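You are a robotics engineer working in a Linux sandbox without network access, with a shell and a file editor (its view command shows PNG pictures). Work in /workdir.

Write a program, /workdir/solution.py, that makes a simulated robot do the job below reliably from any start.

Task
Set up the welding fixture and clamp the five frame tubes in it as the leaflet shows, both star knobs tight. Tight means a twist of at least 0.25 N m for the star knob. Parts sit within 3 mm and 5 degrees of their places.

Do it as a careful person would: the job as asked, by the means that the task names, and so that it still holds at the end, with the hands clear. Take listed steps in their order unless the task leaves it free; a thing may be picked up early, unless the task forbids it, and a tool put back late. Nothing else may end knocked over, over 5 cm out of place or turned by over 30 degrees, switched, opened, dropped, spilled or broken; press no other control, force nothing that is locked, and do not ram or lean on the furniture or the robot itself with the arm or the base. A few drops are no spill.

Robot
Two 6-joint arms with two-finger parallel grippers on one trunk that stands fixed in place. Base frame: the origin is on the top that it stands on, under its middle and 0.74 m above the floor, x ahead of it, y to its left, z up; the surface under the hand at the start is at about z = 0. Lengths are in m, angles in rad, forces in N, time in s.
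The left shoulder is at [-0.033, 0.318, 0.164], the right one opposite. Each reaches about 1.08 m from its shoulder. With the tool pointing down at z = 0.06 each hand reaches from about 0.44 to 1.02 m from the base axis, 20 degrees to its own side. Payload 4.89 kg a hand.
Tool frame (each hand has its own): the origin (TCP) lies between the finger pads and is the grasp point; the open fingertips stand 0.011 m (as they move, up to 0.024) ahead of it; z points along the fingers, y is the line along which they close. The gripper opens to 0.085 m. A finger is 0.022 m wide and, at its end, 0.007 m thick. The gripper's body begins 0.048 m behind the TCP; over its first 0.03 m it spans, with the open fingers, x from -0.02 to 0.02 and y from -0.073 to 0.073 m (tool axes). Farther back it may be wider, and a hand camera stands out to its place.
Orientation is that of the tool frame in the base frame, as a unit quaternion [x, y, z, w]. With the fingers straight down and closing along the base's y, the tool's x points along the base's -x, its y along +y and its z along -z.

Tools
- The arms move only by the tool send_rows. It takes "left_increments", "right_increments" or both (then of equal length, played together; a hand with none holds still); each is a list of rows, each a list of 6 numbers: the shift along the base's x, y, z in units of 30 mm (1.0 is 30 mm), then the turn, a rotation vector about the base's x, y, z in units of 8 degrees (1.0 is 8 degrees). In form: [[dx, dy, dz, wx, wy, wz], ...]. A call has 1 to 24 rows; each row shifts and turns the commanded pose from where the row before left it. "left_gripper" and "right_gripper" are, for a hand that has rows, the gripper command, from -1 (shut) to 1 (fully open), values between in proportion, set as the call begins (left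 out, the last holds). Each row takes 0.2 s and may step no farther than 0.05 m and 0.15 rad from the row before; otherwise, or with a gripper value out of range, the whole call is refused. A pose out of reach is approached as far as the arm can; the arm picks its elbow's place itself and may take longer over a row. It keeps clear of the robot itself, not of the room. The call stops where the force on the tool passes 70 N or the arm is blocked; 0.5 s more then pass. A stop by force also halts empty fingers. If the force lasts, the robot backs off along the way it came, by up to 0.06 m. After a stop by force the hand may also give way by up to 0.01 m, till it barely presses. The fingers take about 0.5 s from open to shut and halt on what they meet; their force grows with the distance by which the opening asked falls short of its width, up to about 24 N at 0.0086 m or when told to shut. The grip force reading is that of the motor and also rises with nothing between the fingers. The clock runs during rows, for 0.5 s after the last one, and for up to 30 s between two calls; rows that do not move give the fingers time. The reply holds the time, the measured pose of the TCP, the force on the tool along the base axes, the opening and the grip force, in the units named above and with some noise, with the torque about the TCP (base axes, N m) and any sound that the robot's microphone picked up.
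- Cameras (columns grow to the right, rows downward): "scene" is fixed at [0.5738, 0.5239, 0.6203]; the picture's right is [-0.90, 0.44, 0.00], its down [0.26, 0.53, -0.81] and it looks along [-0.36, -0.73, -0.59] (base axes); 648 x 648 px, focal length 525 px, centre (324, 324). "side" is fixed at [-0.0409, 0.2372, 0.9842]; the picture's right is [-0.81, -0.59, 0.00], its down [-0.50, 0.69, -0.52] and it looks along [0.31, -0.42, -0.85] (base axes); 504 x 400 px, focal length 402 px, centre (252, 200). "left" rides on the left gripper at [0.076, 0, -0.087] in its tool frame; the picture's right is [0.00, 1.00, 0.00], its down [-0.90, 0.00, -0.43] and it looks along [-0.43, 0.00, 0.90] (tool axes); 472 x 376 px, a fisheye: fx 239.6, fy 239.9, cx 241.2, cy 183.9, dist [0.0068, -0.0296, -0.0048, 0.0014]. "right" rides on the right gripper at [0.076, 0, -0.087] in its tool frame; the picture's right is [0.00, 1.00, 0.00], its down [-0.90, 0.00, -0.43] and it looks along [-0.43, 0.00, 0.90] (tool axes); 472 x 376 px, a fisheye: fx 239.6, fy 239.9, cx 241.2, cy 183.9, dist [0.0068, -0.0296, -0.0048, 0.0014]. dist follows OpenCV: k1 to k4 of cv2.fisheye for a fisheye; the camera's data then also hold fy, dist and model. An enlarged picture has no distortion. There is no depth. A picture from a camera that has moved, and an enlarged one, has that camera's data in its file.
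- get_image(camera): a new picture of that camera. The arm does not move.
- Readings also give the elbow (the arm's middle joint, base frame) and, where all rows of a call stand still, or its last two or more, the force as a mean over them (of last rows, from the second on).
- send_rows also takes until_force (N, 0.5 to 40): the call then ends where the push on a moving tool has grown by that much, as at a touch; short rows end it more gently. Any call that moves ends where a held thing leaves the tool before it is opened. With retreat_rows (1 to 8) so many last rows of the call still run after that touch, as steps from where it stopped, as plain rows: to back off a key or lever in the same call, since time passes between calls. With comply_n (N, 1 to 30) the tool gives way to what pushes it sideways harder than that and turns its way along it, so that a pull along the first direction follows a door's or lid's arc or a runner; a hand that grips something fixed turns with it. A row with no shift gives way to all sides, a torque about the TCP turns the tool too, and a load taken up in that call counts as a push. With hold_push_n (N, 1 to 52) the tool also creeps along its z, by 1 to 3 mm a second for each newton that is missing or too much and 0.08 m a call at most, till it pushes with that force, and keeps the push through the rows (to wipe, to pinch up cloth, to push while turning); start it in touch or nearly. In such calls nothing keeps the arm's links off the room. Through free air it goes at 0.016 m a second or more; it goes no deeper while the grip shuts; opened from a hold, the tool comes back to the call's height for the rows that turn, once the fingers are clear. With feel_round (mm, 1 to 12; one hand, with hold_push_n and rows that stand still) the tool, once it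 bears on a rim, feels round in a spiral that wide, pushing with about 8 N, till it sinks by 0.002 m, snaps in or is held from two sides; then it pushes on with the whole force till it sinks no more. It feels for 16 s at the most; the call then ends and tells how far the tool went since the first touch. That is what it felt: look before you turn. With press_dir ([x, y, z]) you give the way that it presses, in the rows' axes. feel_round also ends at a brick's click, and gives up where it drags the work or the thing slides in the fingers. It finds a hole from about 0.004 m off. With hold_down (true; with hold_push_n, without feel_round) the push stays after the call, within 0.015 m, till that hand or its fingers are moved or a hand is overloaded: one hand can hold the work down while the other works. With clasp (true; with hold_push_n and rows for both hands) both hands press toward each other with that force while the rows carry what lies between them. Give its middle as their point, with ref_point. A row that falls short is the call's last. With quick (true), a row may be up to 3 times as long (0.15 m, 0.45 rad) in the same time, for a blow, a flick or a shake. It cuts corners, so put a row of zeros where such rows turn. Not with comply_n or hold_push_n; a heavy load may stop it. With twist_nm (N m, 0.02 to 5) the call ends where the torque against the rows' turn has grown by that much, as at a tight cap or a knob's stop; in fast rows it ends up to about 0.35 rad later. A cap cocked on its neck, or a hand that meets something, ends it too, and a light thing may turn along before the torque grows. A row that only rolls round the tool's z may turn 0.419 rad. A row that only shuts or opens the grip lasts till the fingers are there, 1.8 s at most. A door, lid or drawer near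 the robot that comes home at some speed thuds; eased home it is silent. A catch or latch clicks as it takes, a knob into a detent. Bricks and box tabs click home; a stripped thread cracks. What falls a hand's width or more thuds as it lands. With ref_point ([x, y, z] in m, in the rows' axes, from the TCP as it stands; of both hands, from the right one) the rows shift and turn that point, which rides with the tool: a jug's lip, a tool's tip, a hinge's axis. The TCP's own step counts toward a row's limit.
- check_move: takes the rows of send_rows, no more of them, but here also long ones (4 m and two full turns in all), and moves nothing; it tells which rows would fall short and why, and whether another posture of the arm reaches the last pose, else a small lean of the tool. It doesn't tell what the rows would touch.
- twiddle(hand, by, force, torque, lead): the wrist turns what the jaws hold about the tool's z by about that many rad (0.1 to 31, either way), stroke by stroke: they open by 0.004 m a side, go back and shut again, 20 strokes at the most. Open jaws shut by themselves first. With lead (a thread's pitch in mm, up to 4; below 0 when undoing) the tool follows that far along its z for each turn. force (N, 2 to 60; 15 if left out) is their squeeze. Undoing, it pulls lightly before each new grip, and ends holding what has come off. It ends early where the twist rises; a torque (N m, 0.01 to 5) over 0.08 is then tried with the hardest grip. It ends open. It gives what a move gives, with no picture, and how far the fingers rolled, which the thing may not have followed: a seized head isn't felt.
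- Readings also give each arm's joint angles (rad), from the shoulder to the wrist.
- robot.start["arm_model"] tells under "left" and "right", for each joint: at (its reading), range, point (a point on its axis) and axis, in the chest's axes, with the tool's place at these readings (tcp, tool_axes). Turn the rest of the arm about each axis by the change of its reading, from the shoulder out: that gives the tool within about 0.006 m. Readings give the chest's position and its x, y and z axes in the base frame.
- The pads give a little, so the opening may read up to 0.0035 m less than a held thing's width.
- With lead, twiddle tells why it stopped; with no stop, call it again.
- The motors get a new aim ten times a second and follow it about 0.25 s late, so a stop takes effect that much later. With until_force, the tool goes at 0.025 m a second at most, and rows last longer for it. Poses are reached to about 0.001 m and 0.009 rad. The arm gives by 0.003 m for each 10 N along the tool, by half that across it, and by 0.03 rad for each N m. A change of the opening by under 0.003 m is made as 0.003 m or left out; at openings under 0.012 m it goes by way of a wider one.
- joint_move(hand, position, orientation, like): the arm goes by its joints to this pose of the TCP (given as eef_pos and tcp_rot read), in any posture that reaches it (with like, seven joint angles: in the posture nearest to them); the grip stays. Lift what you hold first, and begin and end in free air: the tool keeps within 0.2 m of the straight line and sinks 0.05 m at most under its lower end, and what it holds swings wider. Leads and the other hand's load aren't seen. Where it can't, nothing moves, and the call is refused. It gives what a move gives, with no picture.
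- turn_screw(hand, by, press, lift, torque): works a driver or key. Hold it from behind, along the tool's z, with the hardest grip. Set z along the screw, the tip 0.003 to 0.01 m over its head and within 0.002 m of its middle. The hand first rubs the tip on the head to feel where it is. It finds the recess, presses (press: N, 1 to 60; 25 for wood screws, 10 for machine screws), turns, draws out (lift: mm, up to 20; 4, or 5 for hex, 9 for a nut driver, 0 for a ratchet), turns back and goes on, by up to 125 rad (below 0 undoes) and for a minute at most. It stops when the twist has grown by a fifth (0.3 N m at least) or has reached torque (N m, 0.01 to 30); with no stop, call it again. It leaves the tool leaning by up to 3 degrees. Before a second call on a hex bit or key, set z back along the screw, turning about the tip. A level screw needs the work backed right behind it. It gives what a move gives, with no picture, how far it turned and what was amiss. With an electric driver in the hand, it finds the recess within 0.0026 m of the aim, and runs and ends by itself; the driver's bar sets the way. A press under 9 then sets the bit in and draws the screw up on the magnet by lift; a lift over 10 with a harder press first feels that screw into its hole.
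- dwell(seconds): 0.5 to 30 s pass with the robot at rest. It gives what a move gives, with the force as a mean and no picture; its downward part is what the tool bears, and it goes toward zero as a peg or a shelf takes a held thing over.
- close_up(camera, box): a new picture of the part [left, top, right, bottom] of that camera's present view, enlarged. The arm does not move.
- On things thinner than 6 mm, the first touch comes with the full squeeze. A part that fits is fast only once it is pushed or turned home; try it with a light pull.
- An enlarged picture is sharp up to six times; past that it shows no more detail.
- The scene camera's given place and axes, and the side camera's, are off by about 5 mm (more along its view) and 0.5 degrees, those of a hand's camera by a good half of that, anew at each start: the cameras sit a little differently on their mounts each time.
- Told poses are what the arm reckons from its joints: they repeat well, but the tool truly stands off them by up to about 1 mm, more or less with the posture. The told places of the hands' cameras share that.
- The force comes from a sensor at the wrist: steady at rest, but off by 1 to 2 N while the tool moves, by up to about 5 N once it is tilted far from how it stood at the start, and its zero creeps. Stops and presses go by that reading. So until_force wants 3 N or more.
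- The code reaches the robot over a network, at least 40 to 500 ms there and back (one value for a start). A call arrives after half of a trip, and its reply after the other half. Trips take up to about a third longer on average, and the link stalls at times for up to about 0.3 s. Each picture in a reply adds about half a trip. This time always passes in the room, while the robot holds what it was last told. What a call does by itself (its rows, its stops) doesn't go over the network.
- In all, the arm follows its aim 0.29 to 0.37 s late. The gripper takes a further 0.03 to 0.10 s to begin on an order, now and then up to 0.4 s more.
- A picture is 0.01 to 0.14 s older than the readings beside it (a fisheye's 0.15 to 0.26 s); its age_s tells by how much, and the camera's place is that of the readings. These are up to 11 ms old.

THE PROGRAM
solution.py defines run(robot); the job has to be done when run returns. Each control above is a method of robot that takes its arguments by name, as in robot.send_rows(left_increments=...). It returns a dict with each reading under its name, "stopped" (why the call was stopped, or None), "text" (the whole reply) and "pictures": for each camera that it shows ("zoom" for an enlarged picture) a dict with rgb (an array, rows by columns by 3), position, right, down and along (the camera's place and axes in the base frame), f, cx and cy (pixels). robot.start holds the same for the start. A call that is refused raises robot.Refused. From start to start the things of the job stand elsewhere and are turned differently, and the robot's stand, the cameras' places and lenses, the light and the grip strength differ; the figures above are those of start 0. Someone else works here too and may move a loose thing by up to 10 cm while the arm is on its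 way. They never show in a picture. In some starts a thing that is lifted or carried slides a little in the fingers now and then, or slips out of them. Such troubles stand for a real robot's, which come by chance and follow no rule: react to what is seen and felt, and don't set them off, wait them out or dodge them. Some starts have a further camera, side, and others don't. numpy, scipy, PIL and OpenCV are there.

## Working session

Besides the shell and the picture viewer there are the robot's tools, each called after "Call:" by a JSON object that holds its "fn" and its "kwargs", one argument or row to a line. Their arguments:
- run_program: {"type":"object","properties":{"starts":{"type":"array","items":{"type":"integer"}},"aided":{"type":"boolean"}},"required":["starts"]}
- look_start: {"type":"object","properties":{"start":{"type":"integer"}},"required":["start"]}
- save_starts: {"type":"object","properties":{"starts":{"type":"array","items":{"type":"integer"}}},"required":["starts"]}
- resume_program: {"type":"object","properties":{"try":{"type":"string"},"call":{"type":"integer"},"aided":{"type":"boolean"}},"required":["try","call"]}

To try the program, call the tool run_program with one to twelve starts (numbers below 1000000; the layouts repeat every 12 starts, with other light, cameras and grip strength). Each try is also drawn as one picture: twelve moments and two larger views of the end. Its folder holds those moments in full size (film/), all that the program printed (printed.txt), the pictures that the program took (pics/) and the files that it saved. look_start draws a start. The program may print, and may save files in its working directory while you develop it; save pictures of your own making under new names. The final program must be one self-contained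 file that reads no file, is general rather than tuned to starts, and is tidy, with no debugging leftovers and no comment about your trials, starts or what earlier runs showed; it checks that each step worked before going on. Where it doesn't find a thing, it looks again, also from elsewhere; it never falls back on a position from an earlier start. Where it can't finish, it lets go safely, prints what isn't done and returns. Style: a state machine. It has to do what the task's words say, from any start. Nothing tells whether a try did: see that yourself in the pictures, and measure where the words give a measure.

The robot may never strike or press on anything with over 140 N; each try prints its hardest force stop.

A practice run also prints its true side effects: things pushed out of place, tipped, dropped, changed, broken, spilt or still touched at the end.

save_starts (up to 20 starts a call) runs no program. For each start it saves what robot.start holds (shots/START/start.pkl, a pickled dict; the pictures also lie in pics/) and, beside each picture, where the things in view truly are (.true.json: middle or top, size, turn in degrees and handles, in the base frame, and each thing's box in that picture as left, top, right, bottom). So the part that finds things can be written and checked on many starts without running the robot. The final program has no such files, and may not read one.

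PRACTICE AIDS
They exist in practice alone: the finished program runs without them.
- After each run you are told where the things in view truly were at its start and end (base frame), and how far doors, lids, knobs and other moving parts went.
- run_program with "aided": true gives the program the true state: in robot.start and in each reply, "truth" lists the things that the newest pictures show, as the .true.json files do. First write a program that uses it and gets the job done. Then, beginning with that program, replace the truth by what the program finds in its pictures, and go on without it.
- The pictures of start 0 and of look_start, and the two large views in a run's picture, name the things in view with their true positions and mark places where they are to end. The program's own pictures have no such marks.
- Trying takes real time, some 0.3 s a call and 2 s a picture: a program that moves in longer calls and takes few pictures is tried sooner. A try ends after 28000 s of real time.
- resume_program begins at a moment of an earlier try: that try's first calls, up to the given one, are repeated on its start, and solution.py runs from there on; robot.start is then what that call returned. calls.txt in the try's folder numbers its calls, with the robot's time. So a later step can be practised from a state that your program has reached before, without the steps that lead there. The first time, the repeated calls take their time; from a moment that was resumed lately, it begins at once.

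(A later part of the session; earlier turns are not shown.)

```bash
cd /workdir && cat src/10_head.py src/20_things.py
```

```text
"""Set up the welding fixture as its leaflet shows and tighten both star knobs.

The hand cameras find the plate and the parts, a small planner picks grips and
collision-free paths, and every part is seated by touch and checked by sight.
The job itself is the state machine `Job` at the end of this file.
"""
import heapq
import itertools
from contextlib import contextmanager, suppress
from dataclasses import dataclass, field, replace
from functools import cache, cached_property

import cv2
import numpy as np
from scipy import ndimage, optimize, special
from scipy.spatial.transform import Rotation

X, Y, Z = np.eye(3)
HANDS = ("right", "left")


class Trouble(Exception):
    """A step did not work; the state machine decides what follows."""


# ------------------------------------------------------------------ frames


def frame(position=(0, 0, 0), rotation=None):
    """A 4 x 4 pose."""
    pose = np.eye(4)
    pose[:3, 3] = position
    if rotation is not None:
        pose[:3, :3] = rotation
    return pose


def turn(vector, position=(0, 0, 0)):
    """The pose at a position that is turned by a rotation vector."""
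    return frame(position, Rotation.from_rotvec(vector).as_matrix())


def turn_about(point, vector):
    """The motion that turns by a rotation vector about a point."""
    return turn(vector, point) @ frame(-np.asarray(point))


def shifted(pose, offset):
    """A pose, or a stack of poses, moved in the base frame."""
    result = np.array(pose)
    result[..., :3, 3] += offset
    return result


def inverse(pose):
    return frame(-pose[:3, 3] @ pose[:3, :3], pose[:3, :3].T)


def apply(pose, points):
    return np.asarray(points) @ pose[:3, :3].T + pose[:3, 3]


def unit(vector):
    return vector / np.maximum(np.linalg.norm(vector, axis=-1, keepdims=True), 1e-12)


def length(vector):
    return np.linalg.norm(vector, axis=-1)


def angle(a, b):
    return np.arccos(np.clip(np.sum(unit(a) * unit(b), axis=-1), -1, 1))


def nearest_axis(direction):
    k = np.argmax(np.abs(direction))
    return np.eye(3)[k] * np.sign(direction[k])


def difference(start, end):
    """The shift and the rotation vector, in base axes, from one pose to another."""
    rotation = Rotation.from_matrix(end[:3, :3] @ start[:3, :3].T)
    return end[:3, 3] - start[:3, 3], rotation.as_rotvec()


def between(start, end, share):
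    shift, vector = difference(start, end)
    return shifted(turn_about(start[:3, 3], share * vector) @ start, share * shift)


def swing(a, b):
    """The shortest rotation vector that takes direction a to direction b."""
    return unit(np.cross(a, b)) * angle(a, b)


# ------------------------------------------------------------------ solids


@dataclass
class Prism:
    """A box along its own z with rounded side edges; a cylinder if fully rounded."""

    pose: np.ndarray
    half: tuple
    radius: float = 0.0
    bevel: tuple = (0.0, 0.0)
    colour: str = ""

    def moved(self, pose):
        return replace(self, pose=pose @ self.pose)

    def ring(self, z, inset=0.0):
        a, b = self.half[0] - self.radius, self.half[1] - self.radius
        steps = 1 if self.radius == 0 else 3 if a > 0 else 7
        points = []
        for k, (sx, sy) in enumerate(((1, 1), (-1, 1), (-1, -1), (1, -1))):
            for t in (k + np.linspace(0, 1, steps)) * np.pi / 2:
                r = self.radius - inset
                points.append((sx * a + r * np.cos(t), sy * b + r * np.sin(t), z))
        return apply(self.pose, points)

    def corners(self):
        h, (low, high) = self.half[2], self.bevel
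        rings = [self.ring(-h, low), self.ring(h, high)]
        rings += [self.ring(z) for z, cut in ((low - h, low), (h - high, high)) if cut]
        return np.vstack(rings)


def box(xs, ys, zs, rounding=0.0):
    low, high = np.array([xs, ys, zs]).T
    return Prism(frame((low + high) / 2), tuple((high - low) / 2), rounding, (0.6 * rounding,) * 2)


def painted(colour, prisms):
    return [replace(prism, colour=colour) for prism in prisms]


def cylinder(x, y, radius, zs, bevel=(0.0, 0.0)):
    return Prism(frame((x, y, np.mean(zs))), (radius, radius, np.ptp(zs) / 2), radius, bevel)


def rod(a, b, radius):
    """The cylinder that encloses a capsule."""
    a, b = np.asarray(a, float), np.asarray(b, float)
    pose = turn(swing(Z, b - a), (a + b) / 2)
    return Prism(pose, (radius, radius, length(b - a) / 2 + radius), radius)


class Solids:
    """A set of prisms, for distances and lines of sight."""

    def __init__(self, prisms):
        self.prisms = list(prisms)
        poses = np.array([p.pose for p in self.prisms]).reshape(-1, 4, 4)
        self.axes, self.middle = poses[:, :3, :3], poses[:, :3, 3]
        self.half = np.array([p.half for p in self.prisms]).reshape(-1, 3)
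        self.radius = np.array([p.radius for p in self.prisms])

    def of_colour(self, colour):
        return Solids(p for p in self.prisms if p.colour == colour)

    def distance(self, points, within=0.1):
        """Signed distance of each point from the nearest solid, up to a limit."""
        flat = np.reshape(points, (-1, 3))
        nearest = np.full(len(flat), within)
        extent = np.einsum("kij,kj->ki", np.abs(self.axes), self.half) + within
        low, high = self.middle - extent, self.middle + extent
        for k in np.flatnonzero(np.all((low < flat.max(0, initial=-9)) & (high > flat.min(0, initial=9)), axis=1)):
            near = np.flatnonzero(np.all((flat > low[k]) & (flat < high[k]), axis=1))
            d = np.abs((flat[near] - self.middle[k]) @ self.axes[k]) - self.half[k]
            a, b, along = d[:, 0] + self.radius[k], d[:, 1] + self.radius[k], d[:, 2]
            across = _corner_distance(a, b) - self.radius[k]
            nearest[near] = np.minimum(nearest[near], _corner_distance(across, along))
        return nearest.reshape(np.shape(points)[:-1])

    def first_hit(self, origin, directions):
        """How far each ray goes before it meets a solid."""
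        nearest = np.full(len(directions), np.inf)
        for axes, middle, half, radius in zip(self.axes, self.middle, self.half, self.radius):
            start, way = (origin - middle) @ axes, directions @ axes + 1e-12
            a, b = (-half - start) / way, (half - start) / way
            enter, leave = np.minimum(a, b).max(1), np.maximum(a, b).min(1)
            if radius == half[0]:
                speed = np.sum(way[:, :2] ** 2, axis=1)
                closest = -way[:, :2] @ start[:2] / speed
                chord = np.sqrt(np.maximum(closest ** 2 + (radius ** 2 - start[:2] @ start[:2]) / speed, 0))
                enter, leave = np.maximum(enter, closest - chord), np.minimum(leave, closest + chord)
            nearest = np.where((enter < leave) & (enter > 0), np.minimum(nearest, enter), nearest)
        return nearest


def _corner_distance(a, b):
    return np.hypot(np.maximum(a, 0), np.maximum(b, 0)) + np.minimum(np.maximum(a, b), 0)


def first_ball_hit(origin, directions, balls):
    """How far each ray goes before it meets one of the balls (x, y, z, radius)."""
    offset = balls[:, :3] - origin
    along = directions @ offset.T
    inside = balls[:, 3] ** 2 - (np.sum(offset ** 2, axis=1) - along ** 2)
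    depth = along - np.sqrt(np.maximum(inside, 0))
    return np.where((inside > 0) & (depth > 0), depth, np.inf).min(1)


# ------------------------------------------------------------------ the parts


@dataclass(eq=False)
class Kind:
    """A kind of part, in its own frame."""

    name: str
    count: int
    colour: str
    body: list                  # the prisms that show the colour
    grips: list                 # (point, closing axis, width, cost)
    depths: tuple               # where the fingertips may end from a grip point (ahead, aside), best first
    rests: list                 # turns in which it can lie on the bench, the handiest first
    alike: list                 # turns that leave it as it was
    period: float               # its shape repeats with this angle when seen from above
    pegs: list = field(default_factory=list)
    bore: float = 0.0
    entry: float = 0.0          # how far it goes into its holes or down its stud
    usual: int = 1              # so many of its rests are common

    def __post_init__(self):
        self.body = painted(self.colour, self.body)
        self.hulls = [p.corners() for p in self.body]
        self.corners = np.vstack(self.hulls + [p.corners() for p in self.pegs])
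        shown = np.vstack(self.hulls)
        self.middle = (shown.min(0) + shown.max(0)) / 2
        self.size = length(self.corners - self.middle).max()
        self.skin, self.bulk = self._points(0.022), self._points(0.006)
        self.rests = [self.grounded(rest) for rest in self.rests]
        # (point, normal, whether it shows the colour): these tell top from bottom
        self.marks = [(np.r_[apply(peg.pose, X * (peg.radius - 0.003))[:2], z], normal, normal[2] > 0)
                      for peg in self.pegs
                      for z, normal in ((self.corners[:, 2].min(), -Z), (shown[:, 2].max(), Z))]

    def _points(self, spacing):
        """Points spread over the surface."""
        points = []
        for prism in self.body + self.pegs:
            axes = [np.linspace(-h, h, 2 + int(2 * h / spacing)) for h in prism.half]
            grid = np.array(list(itertools.product(*axes)))
            grid = grid[np.any(np.abs(grid) == prism.half, axis=1)]
            if prism.radius == prism.half[0]:
                grid[:, :2] = unit(grid[:, :2]) * np.abs(grid[:, :2]).max(1, keepdims=True)
            points.append(apply(prism.pose, grid))
        return np.vstack(points)

    def balls(self, pose):
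        """The surface as balls for the collision check."""
        return np.c_[apply(pose, self.skin), np.zeros(len(self.skin))]

    def coloured(self, up):
        """The corners of the convex pieces that show the colour. Glossy parts show it only on top."""
        flat_on_top = np.abs(up[:2] if self in TUBES else up[2]).max() > 0.85
        if self is WASHER and abs(up[2]) < 0.3:
            return [hull[hull @ up > 0.008] for hull in self.hulls]
        if self.colour not in ("steel", "black") or not flat_on_top:
            return self.hulls
        heights = [hull @ nearest_axis(up) for hull in self.hulls]
        return [hull[h > h.max() - 0.0022] for hull, h in zip(self.hulls, heights)]

    def grounded(self, pose):
        """The pose moved up or down until its lowest corner is at zero."""
        return shifted(pose, -Z * apply(pose, self.corners)[:, 2].min())

    def resting(self, rest, yaw, x, y, floor):
        """Its pose with the middle over (x, y), lying on a floor of that height."""
        pose = turn(yaw * Z) @ rest
        middle = apply(pose, self.middle)
        return shifted(pose, (x - middle[0], y - middle[1], floor))


class Lobes(Prism):
    """Two opposite lobes of a knob's star."""

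    def ring(self, z, inset=0.0):
        t = np.radians(np.linspace((-30, 150), (30, 210), 9)).T.ravel()
        r = 0.022 + 0.002 * np.cos(6 * t) - inset
        return apply(self.pose, np.c_[r * np.cos(t), r * np.sin(t), np.full(len(t), z)])


def _spins(count):
    return [turn(Z * 2 * np.pi * k / count) for k in range(count)]


def _either_way_up(count):
    return [flip @ spin for flip in (UPRIGHT, FLIP) for spin in _spins(count)]


def _spokes(count):
    return [np.array([np.cos(t), np.sin(t), 0]) for t in np.arange(count) * np.pi / count]


def _tube(name, count, size, stations):
    grips = [(s * Z, axis, 0.025, 220 * size * abs(s)) for s in stations for axis in (X, Y)]
    return Kind(name, count, "steel", [Prism(np.eye(4), (0.0125, 0.0125, size / 2), 0.003)],
                grips, DEEP, [ON_SIDE], _either_way_up(4), np.pi)


UPRIGHT, ON_SIDE, FLIP = np.eye(4), turn(X * np.pi / 2), turn(X * np.pi)
DEEP = ((0.007, 0), (0.004, 0), (0, 0))
DEAREST = 9.0                   # a transfer that costs more goes by way of the bench
SHALLOW = ((0.0026, 0), (0.001, 0.006), (0.001, -0.006), (-0.0003, 0.0075), (-0.0003, -0.0075))

BLOCK = Kind(
    "corner block", 4, "red",
    [box((-0.012, 0.062), (-0.012, 0.012), (0, 0.022), 0.002),
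     box((-0.012, 0.012), (-0.012, 0.062), (0, 0.022), 0.002)],
    [(s * along + 0.011 * Z, across, 0.024, 40 * abs(s - 0.03))
     for along, across in ((X, Y), (Y, X)) for s in (0.03, 0.036, 0.043, 0.05)]
    + [(0.036 * along + 0.011 * Z, unit(across - slope * Z), 0.024 + 0.014 * slope, DEAREST + 5 * slope)
       for along, across in ((X, Y), (Y, X)) for slope in (0.12, 0.24)],
    DEEP, [turn(np.radians(16.7) * unit(X - Y)), ON_SIDE, turn(-Y * np.pi / 2), FLIP], [UPRIGHT], 2 * np.pi,
    pegs=[cylinder(x, y, 0.0078, (-0.014, 0), (0.002, 0)) for x, y in ((0.05, 0), (0, 0.05))], entry=0.014)
LONG_TUBE = _tube("long tube", 2, 0.325, (0, -0.02, 0.02, -0.04, 0.04))
SHORT_TUBE = _tube("short tube", 3, 0.124, (0, -0.015, 0.015, -0.033, 0.033))
PIN = Kind(
    "stop pin", 4, "brass",
    [cylinder(0, 0, 0.012, (0, 0.038), (0, 0.002)), cylinder(0, 0, 0.0078, (-0.014, 0), (0.002, 0))],
    [(z * Z, axis, 0.024, cost) for z, cost in ((0.02, 0), (0.029, 0.3)) for axis in _spokes(12)]
    + [(0.012 * Z, Z, 0.052, 2)],
    ((0.007, 0), (0.003, 0)), [UPRIGHT, ON_SIDE, FLIP], _spins(24), 0.0, entry=0.014, usual=2)
BAR = Kind(
    "clamp bar", 2, "blue", [box((-0.09, 0.09), (-0.014, 0.014), (-0.005, 0.005), 0.0015)],
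    [(s * X, Y, 0.028, 25 * abs(s) + 2000 * s ** 2 * (abs(s) > 0.03)) for s in np.arange(-4, 5) * 0.015]
    + [(0.02 * side * X, Z, 0.01, DEAREST) for side in (1, -1)],
    SHALLOW, [UPRIGHT, turn(X * np.radians(66)), ON_SIDE], _either_way_up(2), np.pi, bore=0.006, entry=0.027)
WASHER = Kind(
    "thick washer", 2, "steel", [cylinder(0, 0, 0.014, (-0.004, 0.004))],
    [(np.zeros(3), axis, 0.028, 0) for axis in _spokes(12)],
    SHALLOW, [UPRIGHT, ON_SIDE], _either_way_up(24), 0.0, bore=0.0065, entry=0.017)
KNOB = Kind(
    "star knob", 2, "black",
    [Lobes(spin @ frame(0.022 * Z), (0.024, 0.01, 0.008), 0.01, (0.001, 0.001)) for spin in _spins(6)[:3]],
    [(0.022 * Z, axis, 0.043, 0) for axis in _spokes(6)[1::2]] + [(0.022 * Z, axis, 0.048, 2) for axis in _spokes(3)],
    DEEP, [UPRIGHT, turn(X * np.radians(55)), ON_SIDE, FLIP], _spins(24), np.pi / 3,
    pegs=[cylinder(0, 0, 0.011, (0, 0.014))], entry=0.0105)
KINDS = (BLOCK, LONG_TUBE, SHORT_TUBE, PIN, BAR, WASHER, KNOB)
TUBES = (LONG_TUBE, SHORT_TUBE)
PLUGS = (BLOCK, PIN)            # these may stand in holes


@dataclass(eq=False)
class Part:
    kind: Kind
    pose: np.ndarray
    score: float = 0.0
    place: object = None        # where it has been built in

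    @property
    def middle(self):
        return apply(self.pose, self.kind.middle)

    def prisms(self):
        return [p.moved(self.pose) for p in self.kind.body + self.kind.pegs]


# ------------------------------------------------------------------ the fixture
# The plate's frame lies in the middle of its top, x across it toward the leaflet.

PLATE_TOP = 0.040
HOLE_RADIUS = 0.008
STUDS = (-0.075, 0.075)
STUD_TOP = 0.052
THREAD_PITCH = 0.0015
HOLES = np.array([(0.05 * i, 0.05 * j + 0.025, 0) for i in range(-2, 3) for j in range(-4, 4)
                  if i or j not in (-2, 1)])
BETWEEN_HOLES = np.array([(0.05 * i + 0.025, 0.05 * j, 0) for i in range(-2, 2) for j in range(-3, 4)])
PLATE = ((-0.125, 0.125), (-0.2, 0.2))
BENCH = ((-0.455, 0.340), (-0.600, 0.660))
RACK = ((-0.135, 0.125), (0.228, 0.442))
RACK_TOP = 0.018


@dataclass(eq=False)
class Place:
    """Where a part belongs, in the plate's frame."""

    step: int
    kind: Kind
    pose: np.ndarray
    label: str
    part: Part = None
    done: bool = False


def leaflet_places():
    """The places in the order of the leaflet's steps."""
    along_x, along_y = turn(Y * np.pi / 2), turn(X * np.pi / 2)
    corners = ((1, -1, 1), (1, 1, 2), (-1, -1, 0), (-1, 1, 3))
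    steps = [
        (2, BLOCK, [turn(Z * quarter * np.pi / 2, (0.1 * i, 0.175 * j, 0)) for i, j, quarter in corners]),
        (3, LONG_TUBE, [shifted(along_y, (x, 0, 0.0125)) for x in (0.075, -0.075)]),
        (4, SHORT_TUBE, [shifted(along_x, (0, y, 0.0125)) for y in (-0.15, 0.15)]),
        (5, PIN, [frame((0, y, 0)) for y in (-0.125, -0.025, 0.025, 0.125)]),
        (6, SHORT_TUBE, [shifted(along_x, (0, 0, 0.0125))]),
        (7, BAR, [frame((0, y, 0.030)) for y in STUDS]),
        (8, WASHER, [frame((0, y, 0.039)) for y in STUDS]),
        (9, KNOB, [frame((0, y, 0.043)) for y in STUDS]),
    ]
    return [Place(step, kind, pose, f"step {step}, {kind.name} {n} of {len(poses)}")
            for step, kind, poses in steps for n, pose in enumerate(poses, 1)]


def over(area, plate, xy):
    """Which of the spots (x, y) lie over an area of the plate's frame."""
    local = (np.asarray(xy)[..., :2] - plate[:2, 3]) @ plate[:2, :2]
    low, high = np.transpose(area)
    return np.all((local > low) & (local < high), axis=-1)


def ground(plate, xy):
    """The height of the bench, the rack or the plate at spots (x, y)."""
    return plate[2, 3] - PLATE_TOP + PLATE_TOP * over(PLATE, plate, xy) + RACK_TOP * over(RACK, plate, xy)


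def _board(ys, foot, top):
    """A leaflet that leans from its foot (x, z) to its top (x, z), with the stand behind it."""
    (x0, z0), (x1, z1) = foot, top
    lean = turn(Y * np.arctan2(x1 - x0, z1 - z0), (x0, 0, z0))
    return box((0, 0.02), ys, (0, np.hypot(x1 - x0, z1 - z0))).moved(lean)


def fixture(plate):
    """The plate with its lugs and studs, and the parts rack."""
    low = -PLATE_TOP
    prisms = painted("black", [box(*PLATE, (low, 0)), box((-0.02, 0.02), (-0.22, 0.22), (low, low + 0.008))])
    prisms += painted("steel", [box(*RACK, (low, low + RACK_TOP))] + [
        cylinder(0, y, radius, (0, top)) for y in STUDS for radius, top in ((0.005, STUD_TOP), (0.009, 0.005))])
    return [p.moved(plate) for p in prisms]


def surroundings(plate):
    """What stands round the fixture and has to be left alone."""
    low = -PLATE_TOP
    plinth = box((0.138, 0.35), (-0.225, 0.225), (low, low + 0.052))
    prisms = [replace(plinth, colour="blue"),
              _board((-0.198, 0.198), (0.146, 0.012), (0.32, 0.31)),          # leaflet
              box((0.2, 0.33), (-0.14, 0.14), (0, 0.2)),
              box((0.342, 0.6), (-2, 2), (low, 2)),                         # walls
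              box((-1, 0.6), (1.33, 2), (low, 2)),
              box((-1.8, -0.55), (0.8, 1.4), (low, 0.2)),                   # cabinet
              box((-0.172, 0.008), (0.523, 0.675), (low, low + 0.035)),     # tray
              box((-0.17, 0.02), (0.68, 1.1), (low, low + 0.14)),           # next jobs
              _board((0.595, 1.0), (0.12, low), (0.29, 0.26)),
              box((0.18, 0.3), (0.595, 1.0), (low, 0.08)),
              box((-0.16, 0.05), (-1.3, -0.755), (low, low + 0.08)),
              _board((-1.3, -0.74), (0.08, low), (0.27, 0.25))]
    return [p.moved(plate) for p in prisms]


def mast():
    """The camera mast in the middle of the robot's stand."""
    return [cylinder(0, 0, 0.047, (0, 0.075)), box((-0.09, 0.05), (-0.05, 0.05), (0.06, 0.12)),
            rod((0, 0, 0.12), (-0.15, 0, 0.9), 0.025), rod((-0.02, 0, 0.22), (-0.15, 0, 0.9), 0.045)]


UNSEEN_BENCH = [box((0.32, 1), (-2, 2), (0, 0.24)), box((0.7, 1), (-2, 2), (0, 2)), box((-1, 1), (0.72, 2), (0, 2))]
```

```bash
cd /workdir && cat src/30_arm.py src/60_workplace.py
```

```text
# ------------------------------------------------------------------ arm model

FULL_OPENING = 0.085
SELF_GAP = 0.022                # the hand and its load keep this far from the robot's own body
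SENSOR = -0.14 * Z              # the force sensor's place in the tool frame


def fingertip(opening):
    """How far the fingertips stand ahead of the TCP."""
    return np.sqrt(0.057 ** 2 - (opening / 2 - 0.0065) ** 2) - 0.033


def finger_balls(opening):
    """The fingers as balls (x, y, z, radius) in the tool frame."""
    y, tip = opening / 2, fingertip(opening)
    knuckle = np.array([0, y + 0.024, tip - 0.051, 0.012])
    root = np.array([0, 0.061, -0.062 - 0.3 * opening, 0.012])
    balls = [(x, y + 0.0036, tip - back, 0.0036)
             for x in (-0.0074, 0, 0.0074) for back in (0.0036, 0.011, 0.018, 0.026, 0.034)]
    balls += [(x, y + out, tip, 0) for x in (-0.011, 0.011) for out in (0, 0.007)]
    balls += [(0, y + 0.0066, tip - back, 0.0063) for back in (0.014, 0.023, 0.032)]
    balls += [(x, y + 0.009, tip - 0.046, 0.009) for x in (-0.007, 0.007)]
    balls += [(x, y / 2 + 0.01, -0.052, 0.009) for x in (-0.011, 0.011)]
    balls += list(np.linspace(knuckle, root, 3))
    balls = np.array(balls)
    return np.vstack([balls, balls * (1, -1, 1, 1)])


PALM_BALLS = np.array(
    [(0, y, -0.068, 0.021) for y in (-0.014, 0.014)] + [(0, y, -0.088, 0.031) for y in (-0.013, 0.013)]
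    + [(0, 0, -0.115, 0.04), (0.055, 0, -0.112, 0.013)]
    + [(-0.04, y, z, 0.018) for y in (-0.007, 0.007) for z in (-0.093, -0.108)])
CAMERA_BALL = np.array([(0.081, 0, -0.099, 0.022)])


def hand_balls(*openings):
    return np.vstack([finger_balls(w) for w in openings] + [PALM_BALLS, CAMERA_BALL])


class Arm:
    """Kinematics of one arm, elbow up. The left one is the right one's mirror image."""

    UPPER, FORE, OFFSET, WRIST, TOOL = 0.425, 0.392, 0.134, 0.100, 0.242
    CAP = 0.038                 # more room behind the wrist's links, for their housings
    LINK_RADII = np.array([0.066, 0.062, 0.056, 0.06, 0.043, 0.045, 0.045, 0.043])
    LINK_BALLS = (0, 3, 7, 3, 8, 4, 3, 4)
    LEVERS = np.array([0.9, 0.9, 0.65, 0.4, 0.35, 0.18])
    JOINTS = [0, 1, 3, 4, 5, 6]

    def __init__(self, model, chest):
        self.mirror = np.array([1, np.sign(model["axis"][0][2]), 1])
        self.shoulder = np.add(model["point"][0], chest)
        self.limits = np.array(model["range"])[self.JOINTS] + (0.08, -0.08)
        self.limits[2, 0] = 0.3
        self.limits[4] = 0.35, np.pi - 0.35

    def forward(self, q):
        """Tool poses and link axes (pairs of end points) for rows of joint angles."""
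        q = np.atleast_2d(q).T[..., None]
        out, side = np.cos(q[0]) * X + np.sin(q[0]) * Y, np.cos(q[0]) * Y - np.sin(q[0]) * X
        bend = q[1] + q[2]
        pitch = bend - q[3]
        elbow = self.UPPER * (np.sin(q[1]) * out + np.cos(q[1]) * Z)
        wrist = elbow + self.FORE * (np.sin(bend) * out + np.cos(bend) * Z)
        ahead = np.cos(pitch) * out - np.sin(pitch) * Z
        z = np.cos(q[4]) * side - np.sin(q[4]) * (np.sin(pitch) * out + np.cos(pitch) * Z)
        x = -np.cos(q[5]) * ahead - np.sin(q[5]) * np.cross(z, ahead)
        bow = wrist + self.OFFSET * side
        hub = bow + self.WRIST * ahead
        links = np.array([
            (0 * out - 0.13 * Z, 0 * out + 0.02 * Z), (0 * out, 0.155 * side),
            (0.138 * side, elbow + 0.138 * side), (elbow + 0.155 * side, elbow + 0.02 * side),
            (elbow + 0.007 * side, wrist + 0.007 * side), (wrist - 0.015 * side, bow),
            (bow - 0.015 * ahead, hub), (hub - 0.02 * z, hub + 0.1 * z)])
        x, z = x * self.mirror, z * self.mirror
        poses = np.tile(np.eye(4), (len(x), 1, 1))
        poses[:, :3] = np.stack([x, np.cross(z, x), z, hub * self.mirror + self.TOOL * z + self.shoulder], 2)
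        return poses, links.transpose(2, 0, 1, 3) * self.mirror + self.shoulder

    def solve(self, poses):
        """Joint angles for tool poses, and whether the arm can take them."""
        poses = np.reshape(poses, (-1, 4, 4))
        x, z = poses[:, :3, 0] * self.mirror, poses[:, :3, 2] * self.mirror
        hub = (poses[:, :3, 3] - self.shoulder) * self.mirror - self.TOOL * z
        reach = length(hub[:, :2])
        q0 = np.arctan2(hub[:, 1], hub[:, 0]) - np.arcsin(self.OFFSET / np.maximum(reach, self.OFFSET))
        out = np.c_[np.cos(q0), np.sin(q0), 0 * q0]
        q4 = angle(z, np.cross(Z, out))
        pitch = np.arctan2(-np.sum(z * out, 1), -z[:, 2])
        ahead = np.cos(pitch)[:, None] * out - np.sin(pitch)[:, None] * Z
        bow = hub - self.WRIST * ahead
        r, h = np.sum(bow * out, 1), bow[:, 2]
        cosine = (r * r + h * h - self.UPPER ** 2 - self.FORE ** 2) / (2 * self.UPPER * self.FORE)
        q2 = np.arccos(np.clip(cosine, -1, 1))
        q1 = np.arctan2(r, h) - np.arctan2(self.FORE * np.sin(q2), self.UPPER + self.FORE * np.cos(q2))
        q5 = np.arctan2(-np.sum(x * np.cross(z, ahead), 1), -np.sum(x * ahead, 1))
        q = np.c_[q0, q1, q2, q1 + q2 - pitch, q4, q5]
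        allowed = np.all((q > self.limits[:, 0]) & (q < self.limits[:, 1]), axis=1)
        return q, allowed & (reach > self.OFFSET + 0.04)

    def balls(self, q, carried):
        """The arm and the balls that ride with the tool: middles, radii, and the link axes."""
        poses, links = self.forward(q)
        middles = [np.linspace(links[:, k, 0], links[:, k, 1], n, axis=1)
                   for k, n in enumerate(self.LINK_BALLS)]
        middles.append(np.einsum("bij,nj->bni", poses[:, :3, :3], carried[:, :3]) + poses[:, None, :3, 3])
        radii = np.r_[np.repeat(self.LINK_RADII, self.LINK_BALLS), carried[:, 3]]
        return np.concatenate(middles, axis=1), radii, links

    def clearance(self, q, carried, solids):
        """For each posture, the least gap of the tool's balls and of the links.

        The links' gap counts toward the solids, the bench and the robot itself.
        """
        middles, radii, links = self.balls(q, carried)
        gaps = np.minimum(solids.distance(middles), middles[..., 2]) - radii
        first = np.cumsum((0,) + self.LINK_BALLS)
        tool = first[-1]
        caps = links[:, 5:, 0] + self.CAP * unit(links[:, 5:, 0] - links[:, 5:, 1])
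        cap_gaps = np.minimum(solids.distance(caps), caps[..., 2]) - self.LINK_RADII[5:]
        link_gap = np.minimum(gaps[:, :tool].min(1), cap_gaps.min(1))
        for link, beyond, margin in ((0, 5, SELF_GAP), (1, 5, SELF_GAP), (2, 6, SELF_GAP), (4, 7, 0)):
            a, b = links[:, None, link, 0], links[:, None, link, 1]
            offset = middles[:, first[beyond]:] - a
            share = np.clip(np.sum(offset * (b - a), -1) / np.sum((b - a) ** 2, -1), 0, 1)
            own = length(offset - share[..., None] * (b - a)) - radii[first[beyond]:]
            link_gap = np.minimum(link_gap, own.min(1) - self.LINK_RADII[link] - margin)
        return gaps[:, tool:], link_gap

    def prisms(self, q, margin=SELF_GAP):
        """The whole arm as solids, from its foot to its hand."""
        poses, links = self.forward(q)
        hand = Prism(poses[0] @ frame((0.02, 0, -0.06)), np.add((0.08, 0.07, 0.08), margin))
        return [rod(a, b, r + margin) for (a, b), r in zip(links[0], self.LINK_RADII)] + [hand]


def tool_down(position, yaw=0.0):
    return turn(Z * yaw, position) @ turn(Y * np.pi)


# ------------------------------------------------------------------ paths

TRAVEL_FLOOR = 0.065            # nothing travels lower than this
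TRAVEL_GAP = 0.012
LINK_GAP = 0.012


class Space:
    """The room as one arm finds it, with what its tool carries."""

    def __init__(self, arm, solids, carried):
        self.arm, self.solids, self.carried = arm, solids, carried

    def slack(self, q):
        """By how much postures keep the gaps that travelling needs."""
        tool, links = self.arm.clearance(q, self.carried, self.solids)
        poses, _ = self.arm.forward(q)
        heights = poses[:, 2, :3] @ self.carried[:, :3].T + poses[:, 2, 3:] - self.carried[:, 3]
        return np.min([tool.min(1) - TRAVEL_GAP, links - LINK_GAP, heights.min(1) - TRAVEL_FLOOR], axis=0)

    def open_way(self, a, b, allowance):
        steps = 2 + int(np.abs(b - a) @ self.arm.LEVERS / 0.025)
        line = np.linspace(a, b, steps)
        return all(self.slack(q).min() >= allowance for q in (line[::5], line))

    def path(self, start, goal, rng):
        """Postures that lead from start to goal in straight lines of the joints."""
        allowance = min(0, self.slack(np.array([start, goal])).min()) - 0.001
        if self.open_way(start, goal, allowance):
            return [goal]
        ends, _ = self.arm.forward([start, goal])
        raised = [shifted(pose, Z * up) for pose in ends for up in (0.04, 0.1, 0.18, 0.3)]
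        for count in (0, 40, 160):
            q, allowed = self.arm.solve(raised)
            nodes = np.vstack([q[allowed], self._scatter(start, goal, count, rng)])
            nodes = np.vstack([start, goal, nodes[self.slack(nodes) > 0]] if len(nodes) else [start, goal])
            way = self._search(nodes, allowance)
            if way:
                return way
        raise Trouble("no free path")

    def _scatter(self, start, goal, count, rng):
        """Random postures between the two and round them: with the tool down, and like theirs."""
        if count == 0:
            return np.zeros((0, 6))
        spots = rng.uniform((0.25, -0.1, 0.12), (0.75, 0.1, 0.55), (count, 3))
        q, allowed = self.arm.solve([tool_down(s + self.arm.shoulder * (1, 1, 0)) for s in spots])
        for joint in (0, 5):
            low, high = sorted((start[joint], goal[joint]))
            q[:, joint] = np.clip(rng.uniform(low - 0.5, high + 0.5, count), *self.arm.limits[joint])
        ends, _ = self.arm.forward([start, goal])
        offsets = rng.uniform((-0.1, -0.2, 0), (0.25, 0.2, 0.25), (count, 3))
        near, possible = self.arm.solve([shifted(ends[k % 2], offset) for k, offset in enumerate(offsets)])
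        return np.vstack([q[allowed], near[possible]])

    def _search(self, nodes, allowance):
        """The shortest way from node 0 to node 1; edges are checked as they come up."""
        cost = np.abs(nodes[:, None] - nodes[None]) @ self.arm.LEVERS + 0.15
        queue, before, checks = [(0.0, 0.0, 0, 0)], {}, 0
        while queue and checks < 900:
            _, spent, node, parent = heapq.heappop(queue)
            if node in before:
                continue
            checks += 1
            if node and not self.open_way(nodes[parent], nodes[node], allowance):
                continue
            before[node] = parent
            if node == 1:
                way = []
                while node:
                    way.insert(0, nodes[node])
                    node = before[node]
                return way
            for other in range(1, len(nodes)):
                if other not in before:
                    total = spent + cost[node, other]
                    heapq.heappush(queue, (total + (other != 1) * 1.5 * cost[other, 1], total, other, node))
        return None


# ------------------------------------------------------------------ moving a hand


class Hand:
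    """One arm of the real robot: its readings and its moves."""

    def __init__(self, robot, name, readings):
        self.robot, self.name, self.readings = robot, name, readings
        self.arm = Arm(robot.start["arm_model"][name], robot.start["chest position"])
        self.parking = None             # the posture in which it waits
        self.aim = self.pose            # the pose that was last commanded
        self.opening = FULL_OPENING     # the opening that was last asked for
        self.camera = Camera(name, robot.start["pictures"][name], self.pose)
        self.plate = None               # the plate's pose as this arm reckons it
        self.held = None                # a Part whose pose is in the tool frame
        self.held_width = 0.0

    def read(self, key):
        return np.array(self.readings[f"{self.name}_{key}"], float)

    @property
    def pose(self):
        return frame(self.read("eef_pos"), Rotation.from_quat(self.read("tcp_rot")).as_matrix())

    @property
    def joints(self):
        return self.read("joint angles")[Arm.JOINTS]

    @property
    def width(self):
        return float(self.read("width"))

    @property
    def load(self):
        """The pose of the held part."""
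        return self.pose @ self.held.pose

    @property
    def wrist_torque(self):
        """The torque about the sensor, which is free of the force reading's noise."""
        return self.read("torque") - np.cross(self.pose[:3, :3] @ SENSOR, self.read("force"))

    def carried(self):
        balls = hand_balls(self.width)
        return np.vstack([balls, self.held.kind.balls(self.held.pose)]) if self.held else balls

    def note(self, reply):
        self.readings.update(reply)
        return reply

    def follow(self, poses, **options):
        """Send the poses as rows. Returns why the call was stopped, or None."""
        poses = list(poses)
        while poses:
            rows = []
            for pose in poses[:24]:
                shift, vector = difference(self.aim, pose)
                rows.append([float(v) for v in (*shift / 0.03, *np.degrees(vector) / 8)])
                self.aim = pose
            poses = poses[24:]
            reply = self.note(self.robot.send_rows(**{f"{self.name}_increments": rows}, **options))
            if reply["stopped"] or "hold_push_n" in options or "comply_n" in options:
                self.aim = self.pose
            if "blocked" in str(reply["stopped"]):
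                raise Trouble(f"the {self.name} arm was blocked")
            if reply["stopped"]:
                return reply["stopped"]
        return None

    def line(self, target, step=0.02, **options):
        """Go straight to a pose. Returns why the move was stopped, or None."""
        start = self.aim
        shift, vector = difference(start, target)
        count = int(max(length(shift) / step, length(vector) / min(0.12, 6 * step))) + 1
        stopped = self.follow([between(start, target, k / count) for k in range(1, count + 1)], **options)
        if stopped and length(shift) > 0.002:
            self.aim = between(start, target, (self.pose[:3, 3] - start[:3, 3]) @ shift / (shift @ shift))
        return stopped

    def lower(self, pose, force, step=0.005):
        """Bring the held part to a pose, up to a touch. Returns whether it touched."""
        stopped = self.line(pose @ inverse(self.held.pose), step, until_force=force)
        self.check_hold()
        return bool(stopped)

    def holds(self):
        return self.held is not None and abs(self.width - self.held_width) < 0.006

    def check_hold(self):
        if not self.holds():
            raise Trouble(f"the {self.held.kind.name} is not in the fingers")

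    def take_bearings(self):
        """Free of load, the hand stands where it was commanded to, also after the robot has felt its way."""
        shift, vector = difference(self.aim, self.pose)
        if length(shift) > 0.0015 or length(vector) > 0.015:
            self.aim = self.pose

    def glide(self, q, target=None):
        """Go along a straight line of the joints, easing in and out."""
        self.take_bearings()
        line, _ = self.arm.forward(np.linspace(self.joints, q, 41))
        steps = [difference(a, b) for a, b in zip(line, line[1:])]
        pace = max(max(length(s) / 0.044, length(v) / 0.13) for s, v in steps) * 40
        count = int(max(pace, np.abs(q - self.joints).max() / 0.2)) + 1
        shares = np.r_[0.4, np.ones(count - 1), 0.4, 0.2].cumsum()
        shares /= shares[-1]
        poses, _ = self.arm.forward(self.joints + shares[:, None] * (q - self.joints))
        target = poses[-1] if target is None else target
        before, after = inverse(line[0]) @ self.aim, inverse(poses[-1]) @ target
        stopped = self.follow([p @ between(before, after, s) for p, s in zip(poses, shares)] + [target])
        shift, vector = difference(self.pose, target)
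        if stopped or length(shift) > 0.006 or length(vector) > 0.04:
            self.aim = self.pose
            raise Trouble(f"the {self.name} arm did not get where it was sent ({stopped or 'it fell short'})")
        self.aim = between(self.aim, self.pose, 0.4)

    def grip(self, opening):
        self.opening = min(opening, FULL_OPENING)
        command = {f"{self.name}_gripper": 2 * self.opening / FULL_OPENING - 1}
        self.follow([self.aim] * 3, **command)


# ------------------------------------------------------------------ the workplace

DOWN = -Z


def leaning(azimuth, lean):
    """A line of sight that leans off the vertical."""
    return np.array([np.sin(lean) * np.cos(azimuth), np.sin(lean) * np.sin(azimuth), -np.cos(lean)])


def widened(points, margin):
    return np.vstack([points + margin * way for way in (X, Y, -X, -Y)])


class Workplace:
    """The two hands and what is known of the bench; moves and looks that avoid collisions."""

    def __init__(self, robot):
        self.robot, self.readings = robot, dict(robot.start)
        self.hands = [Hand(robot, name, self.readings) for name in HANDS]
        self.rng = np.random.default_rng(1)
        self.plate = None
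        self.parts = []                 # all that are known, but for a held one
        self.spurned = []               # (hand, tool pose) at which something went wrong
        self.choose_parking()

    def choose_parking(self):
        """Each arm waits swung as far round its own side as the room allows."""
        postures = np.array([(swung, -0.1, 1.55, 1.45, np.pi / 2, 0) for swung in np.linspace(0, -2.5, 26)])
        for hand in self.hands:
            slack = Space(hand.arm, Solids(self.furniture()), hand_balls(FULL_OPENING)).slack(postures)
            hand.parking = postures[max(np.argmin(np.r_[slack > 0, False]) - 1, 0)]

    def other(self, hand):
        return self.hands[hand is self.hands[0]]

    def furniture(self):
        if self.plate is None:
            return mast() + UNSEEN_BENCH
        return mast() + fixture(self.plate) + surroundings(self.plate)

    def things(self, but=None):
        return self.furniture() + [p for part in self.parts if part is not but for p in part.prisms()]

    @contextmanager
    def without(self, part):
        """The bench as it will be once a part has been taken away."""
        parts, self.parts = self.parts, [other for other in self.parts if other is not part]
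        try:
            yield
        finally:
            self.parts = parts

    def whereabouts(self, part):
        """The middle of a part in the base frame, whether it is held or not."""
        holder = [hand.pose for hand in self.hands if hand.held is part]
        return apply(holder[0], part.middle) if holder else part.middle

    def obstacles(self, hand, but=None):
        """What a hand has to keep clear of, with the other arm parked."""
        other = self.other(hand)
        return Solids(self.things(but) + other.arm.prisms(other.parking))

    def space(self, hand):
        other = self.other(hand)
        return Space(hand.arm, Solids(self.things() + other.arm.prisms(other.joints)), hand.carried())

    def spite(self, hand, poses):
        """What it costs to try again near poses that failed."""
        cost = np.zeros(len(poses))
        for who, pose in self.spurned:
            if who is hand:
                near = length(poses[:, :3, 3] - pose[:3, 3]) < 0.13
                cost += near * (0.3 + 2 * (length((poses - pose)[:, :3, :3].reshape(-1, 9)) < 0.3))
        return cost

    def travel(self, hand, pose):
        """Bring a hand to a pose through free air."""
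        q, allowed = hand.arm.solve(pose)
        try:
            if not allowed[0]:
                raise Trouble(f"a pose is out of the {hand.name} arm's reach")
            *way, last = self.space(hand).path(hand.joints, q[0], self.rng)
            for posture in way:
                hand.glide(posture)
            hand.glide(last, pose)
        except Trouble:
            if not hand.held or hand.holds():
                self.spurned.append((hand, pose))
            raise

    def rise(self, hand):
        """Lift a hand straight up until it is well clear of everything."""
        poses = np.array([shifted(hand.aim, Z * lift) for lift in np.arange(0, 0.13, 0.01)])
        q, allowed = hand.arm.solve(poses)
        count = np.argmin(np.r_[allowed, False])
        if count:
            best = np.argmax(np.minimum(self.space(hand).slack(q[:count]), 0.04) - 0.001 * np.arange(count))
            if best:
                hand.line(poses[best], step=0.005, until_force=25)

    def park(self, hand):
        if np.abs(hand.joints - hand.parking).max() > 0.1:
            self.travel(hand, hand.arm.forward(hand.parking)[0][0])

    def call_on(self, hand):
        """Make room for a hand."""
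        self.park(self.other(hand))

    def snap(self, hand, points):
        """A picture of the points from where the hand is."""
        hand.follow([hand.aim])
        reply = self.robot.close_up(camera=hand.name, box=hand.camera.box(hand.pose, points))
        other = self.other(hand)
        arms = hand.arm.prisms(hand.joints, 0.008)[:-2] + other.arm.prisms(other.joints, 0.008)
        return View(reply["pictures"]["zoom"], hand.camera, hand.pose, finger_balls(hand.width), arms)

    def viewpoint(self, hand, points, distance, sight=DOWN, yaw=None):
        """The cost and tool pose of the best look at the points, as near to the wish as can be."""
        sights = [sight, DOWN] + [leaning(a, lean) for lean in (0.3, 0.6, 0.9) for a in np.arange(8) * np.pi / 4]
        middle, poses, costs = points.mean(0), [], []
        for way, farther, k in itertools.product(sights, (1, 1.35), range(8)):
            heading = k * np.pi / 4 + (yaw or 0)
            pose = turn(swing(DOWN, way)) @ tool_down((0, 0, 0), heading) @ turn(Y * 0.15)
            eye = middle - way * distance * farther
            poses.append(shifted(pose, eye - apply(pose, hand.camera.mount[:3, 3])))
            costs.append(3 * angle(way, sight) + 2 * (farther - 1) + (yaw is not None) * min(k, 8 - k))
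        q, allowed = hand.arm.solve(poses)
        solids = self.obstacles(hand)
        allowed[allowed] = Space(hand.arm, solids, hand_balls(FULL_OPENING)).slack(q[allowed]) > 0
        costs = np.array(costs) + 0.4 * np.abs(q - hand.joints) @ Arm.LEVERS + self.spite(hand, np.array(poses))
        best = np.inf, None
        for k in sorted(np.flatnonzero(allowed), key=costs.__getitem__):
            if costs[k] >= best[0]:
                break
            eye = apply(poses[k], hand.camera.mount[:3, 3])
            blockers = Solids(solids.prisms + hand.arm.prisms(q[k], 0.008)[:-2])
            hidden = blockers.first_hit(eye, unit(points - eye)) < length(points - eye) - 0.003
            if costs[k] + 6 * hidden.mean() < best[0]:
                best = costs[k] + 6 * hidden.mean(), poses[k]
        return best

    def look(self, points, distance, hand=None, margin=0.0, **wish):
        """Move a hand, or the better placed one, to look at the points. None if it cannot."""
        options = [(*self.viewpoint(h, points, distance, **wish), h) for h in ([hand] if hand else self.hands)]
        _, pose, hand = min(options, key=lambda option: option[0])
        if pose is None:
            return None
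        self.call_on(hand)
        if hand.opening < FULL_OPENING:
            hand.grip(FULL_OPENING)
        self.travel(hand, pose)
        return self.snap(hand, widened(points, margin))
```

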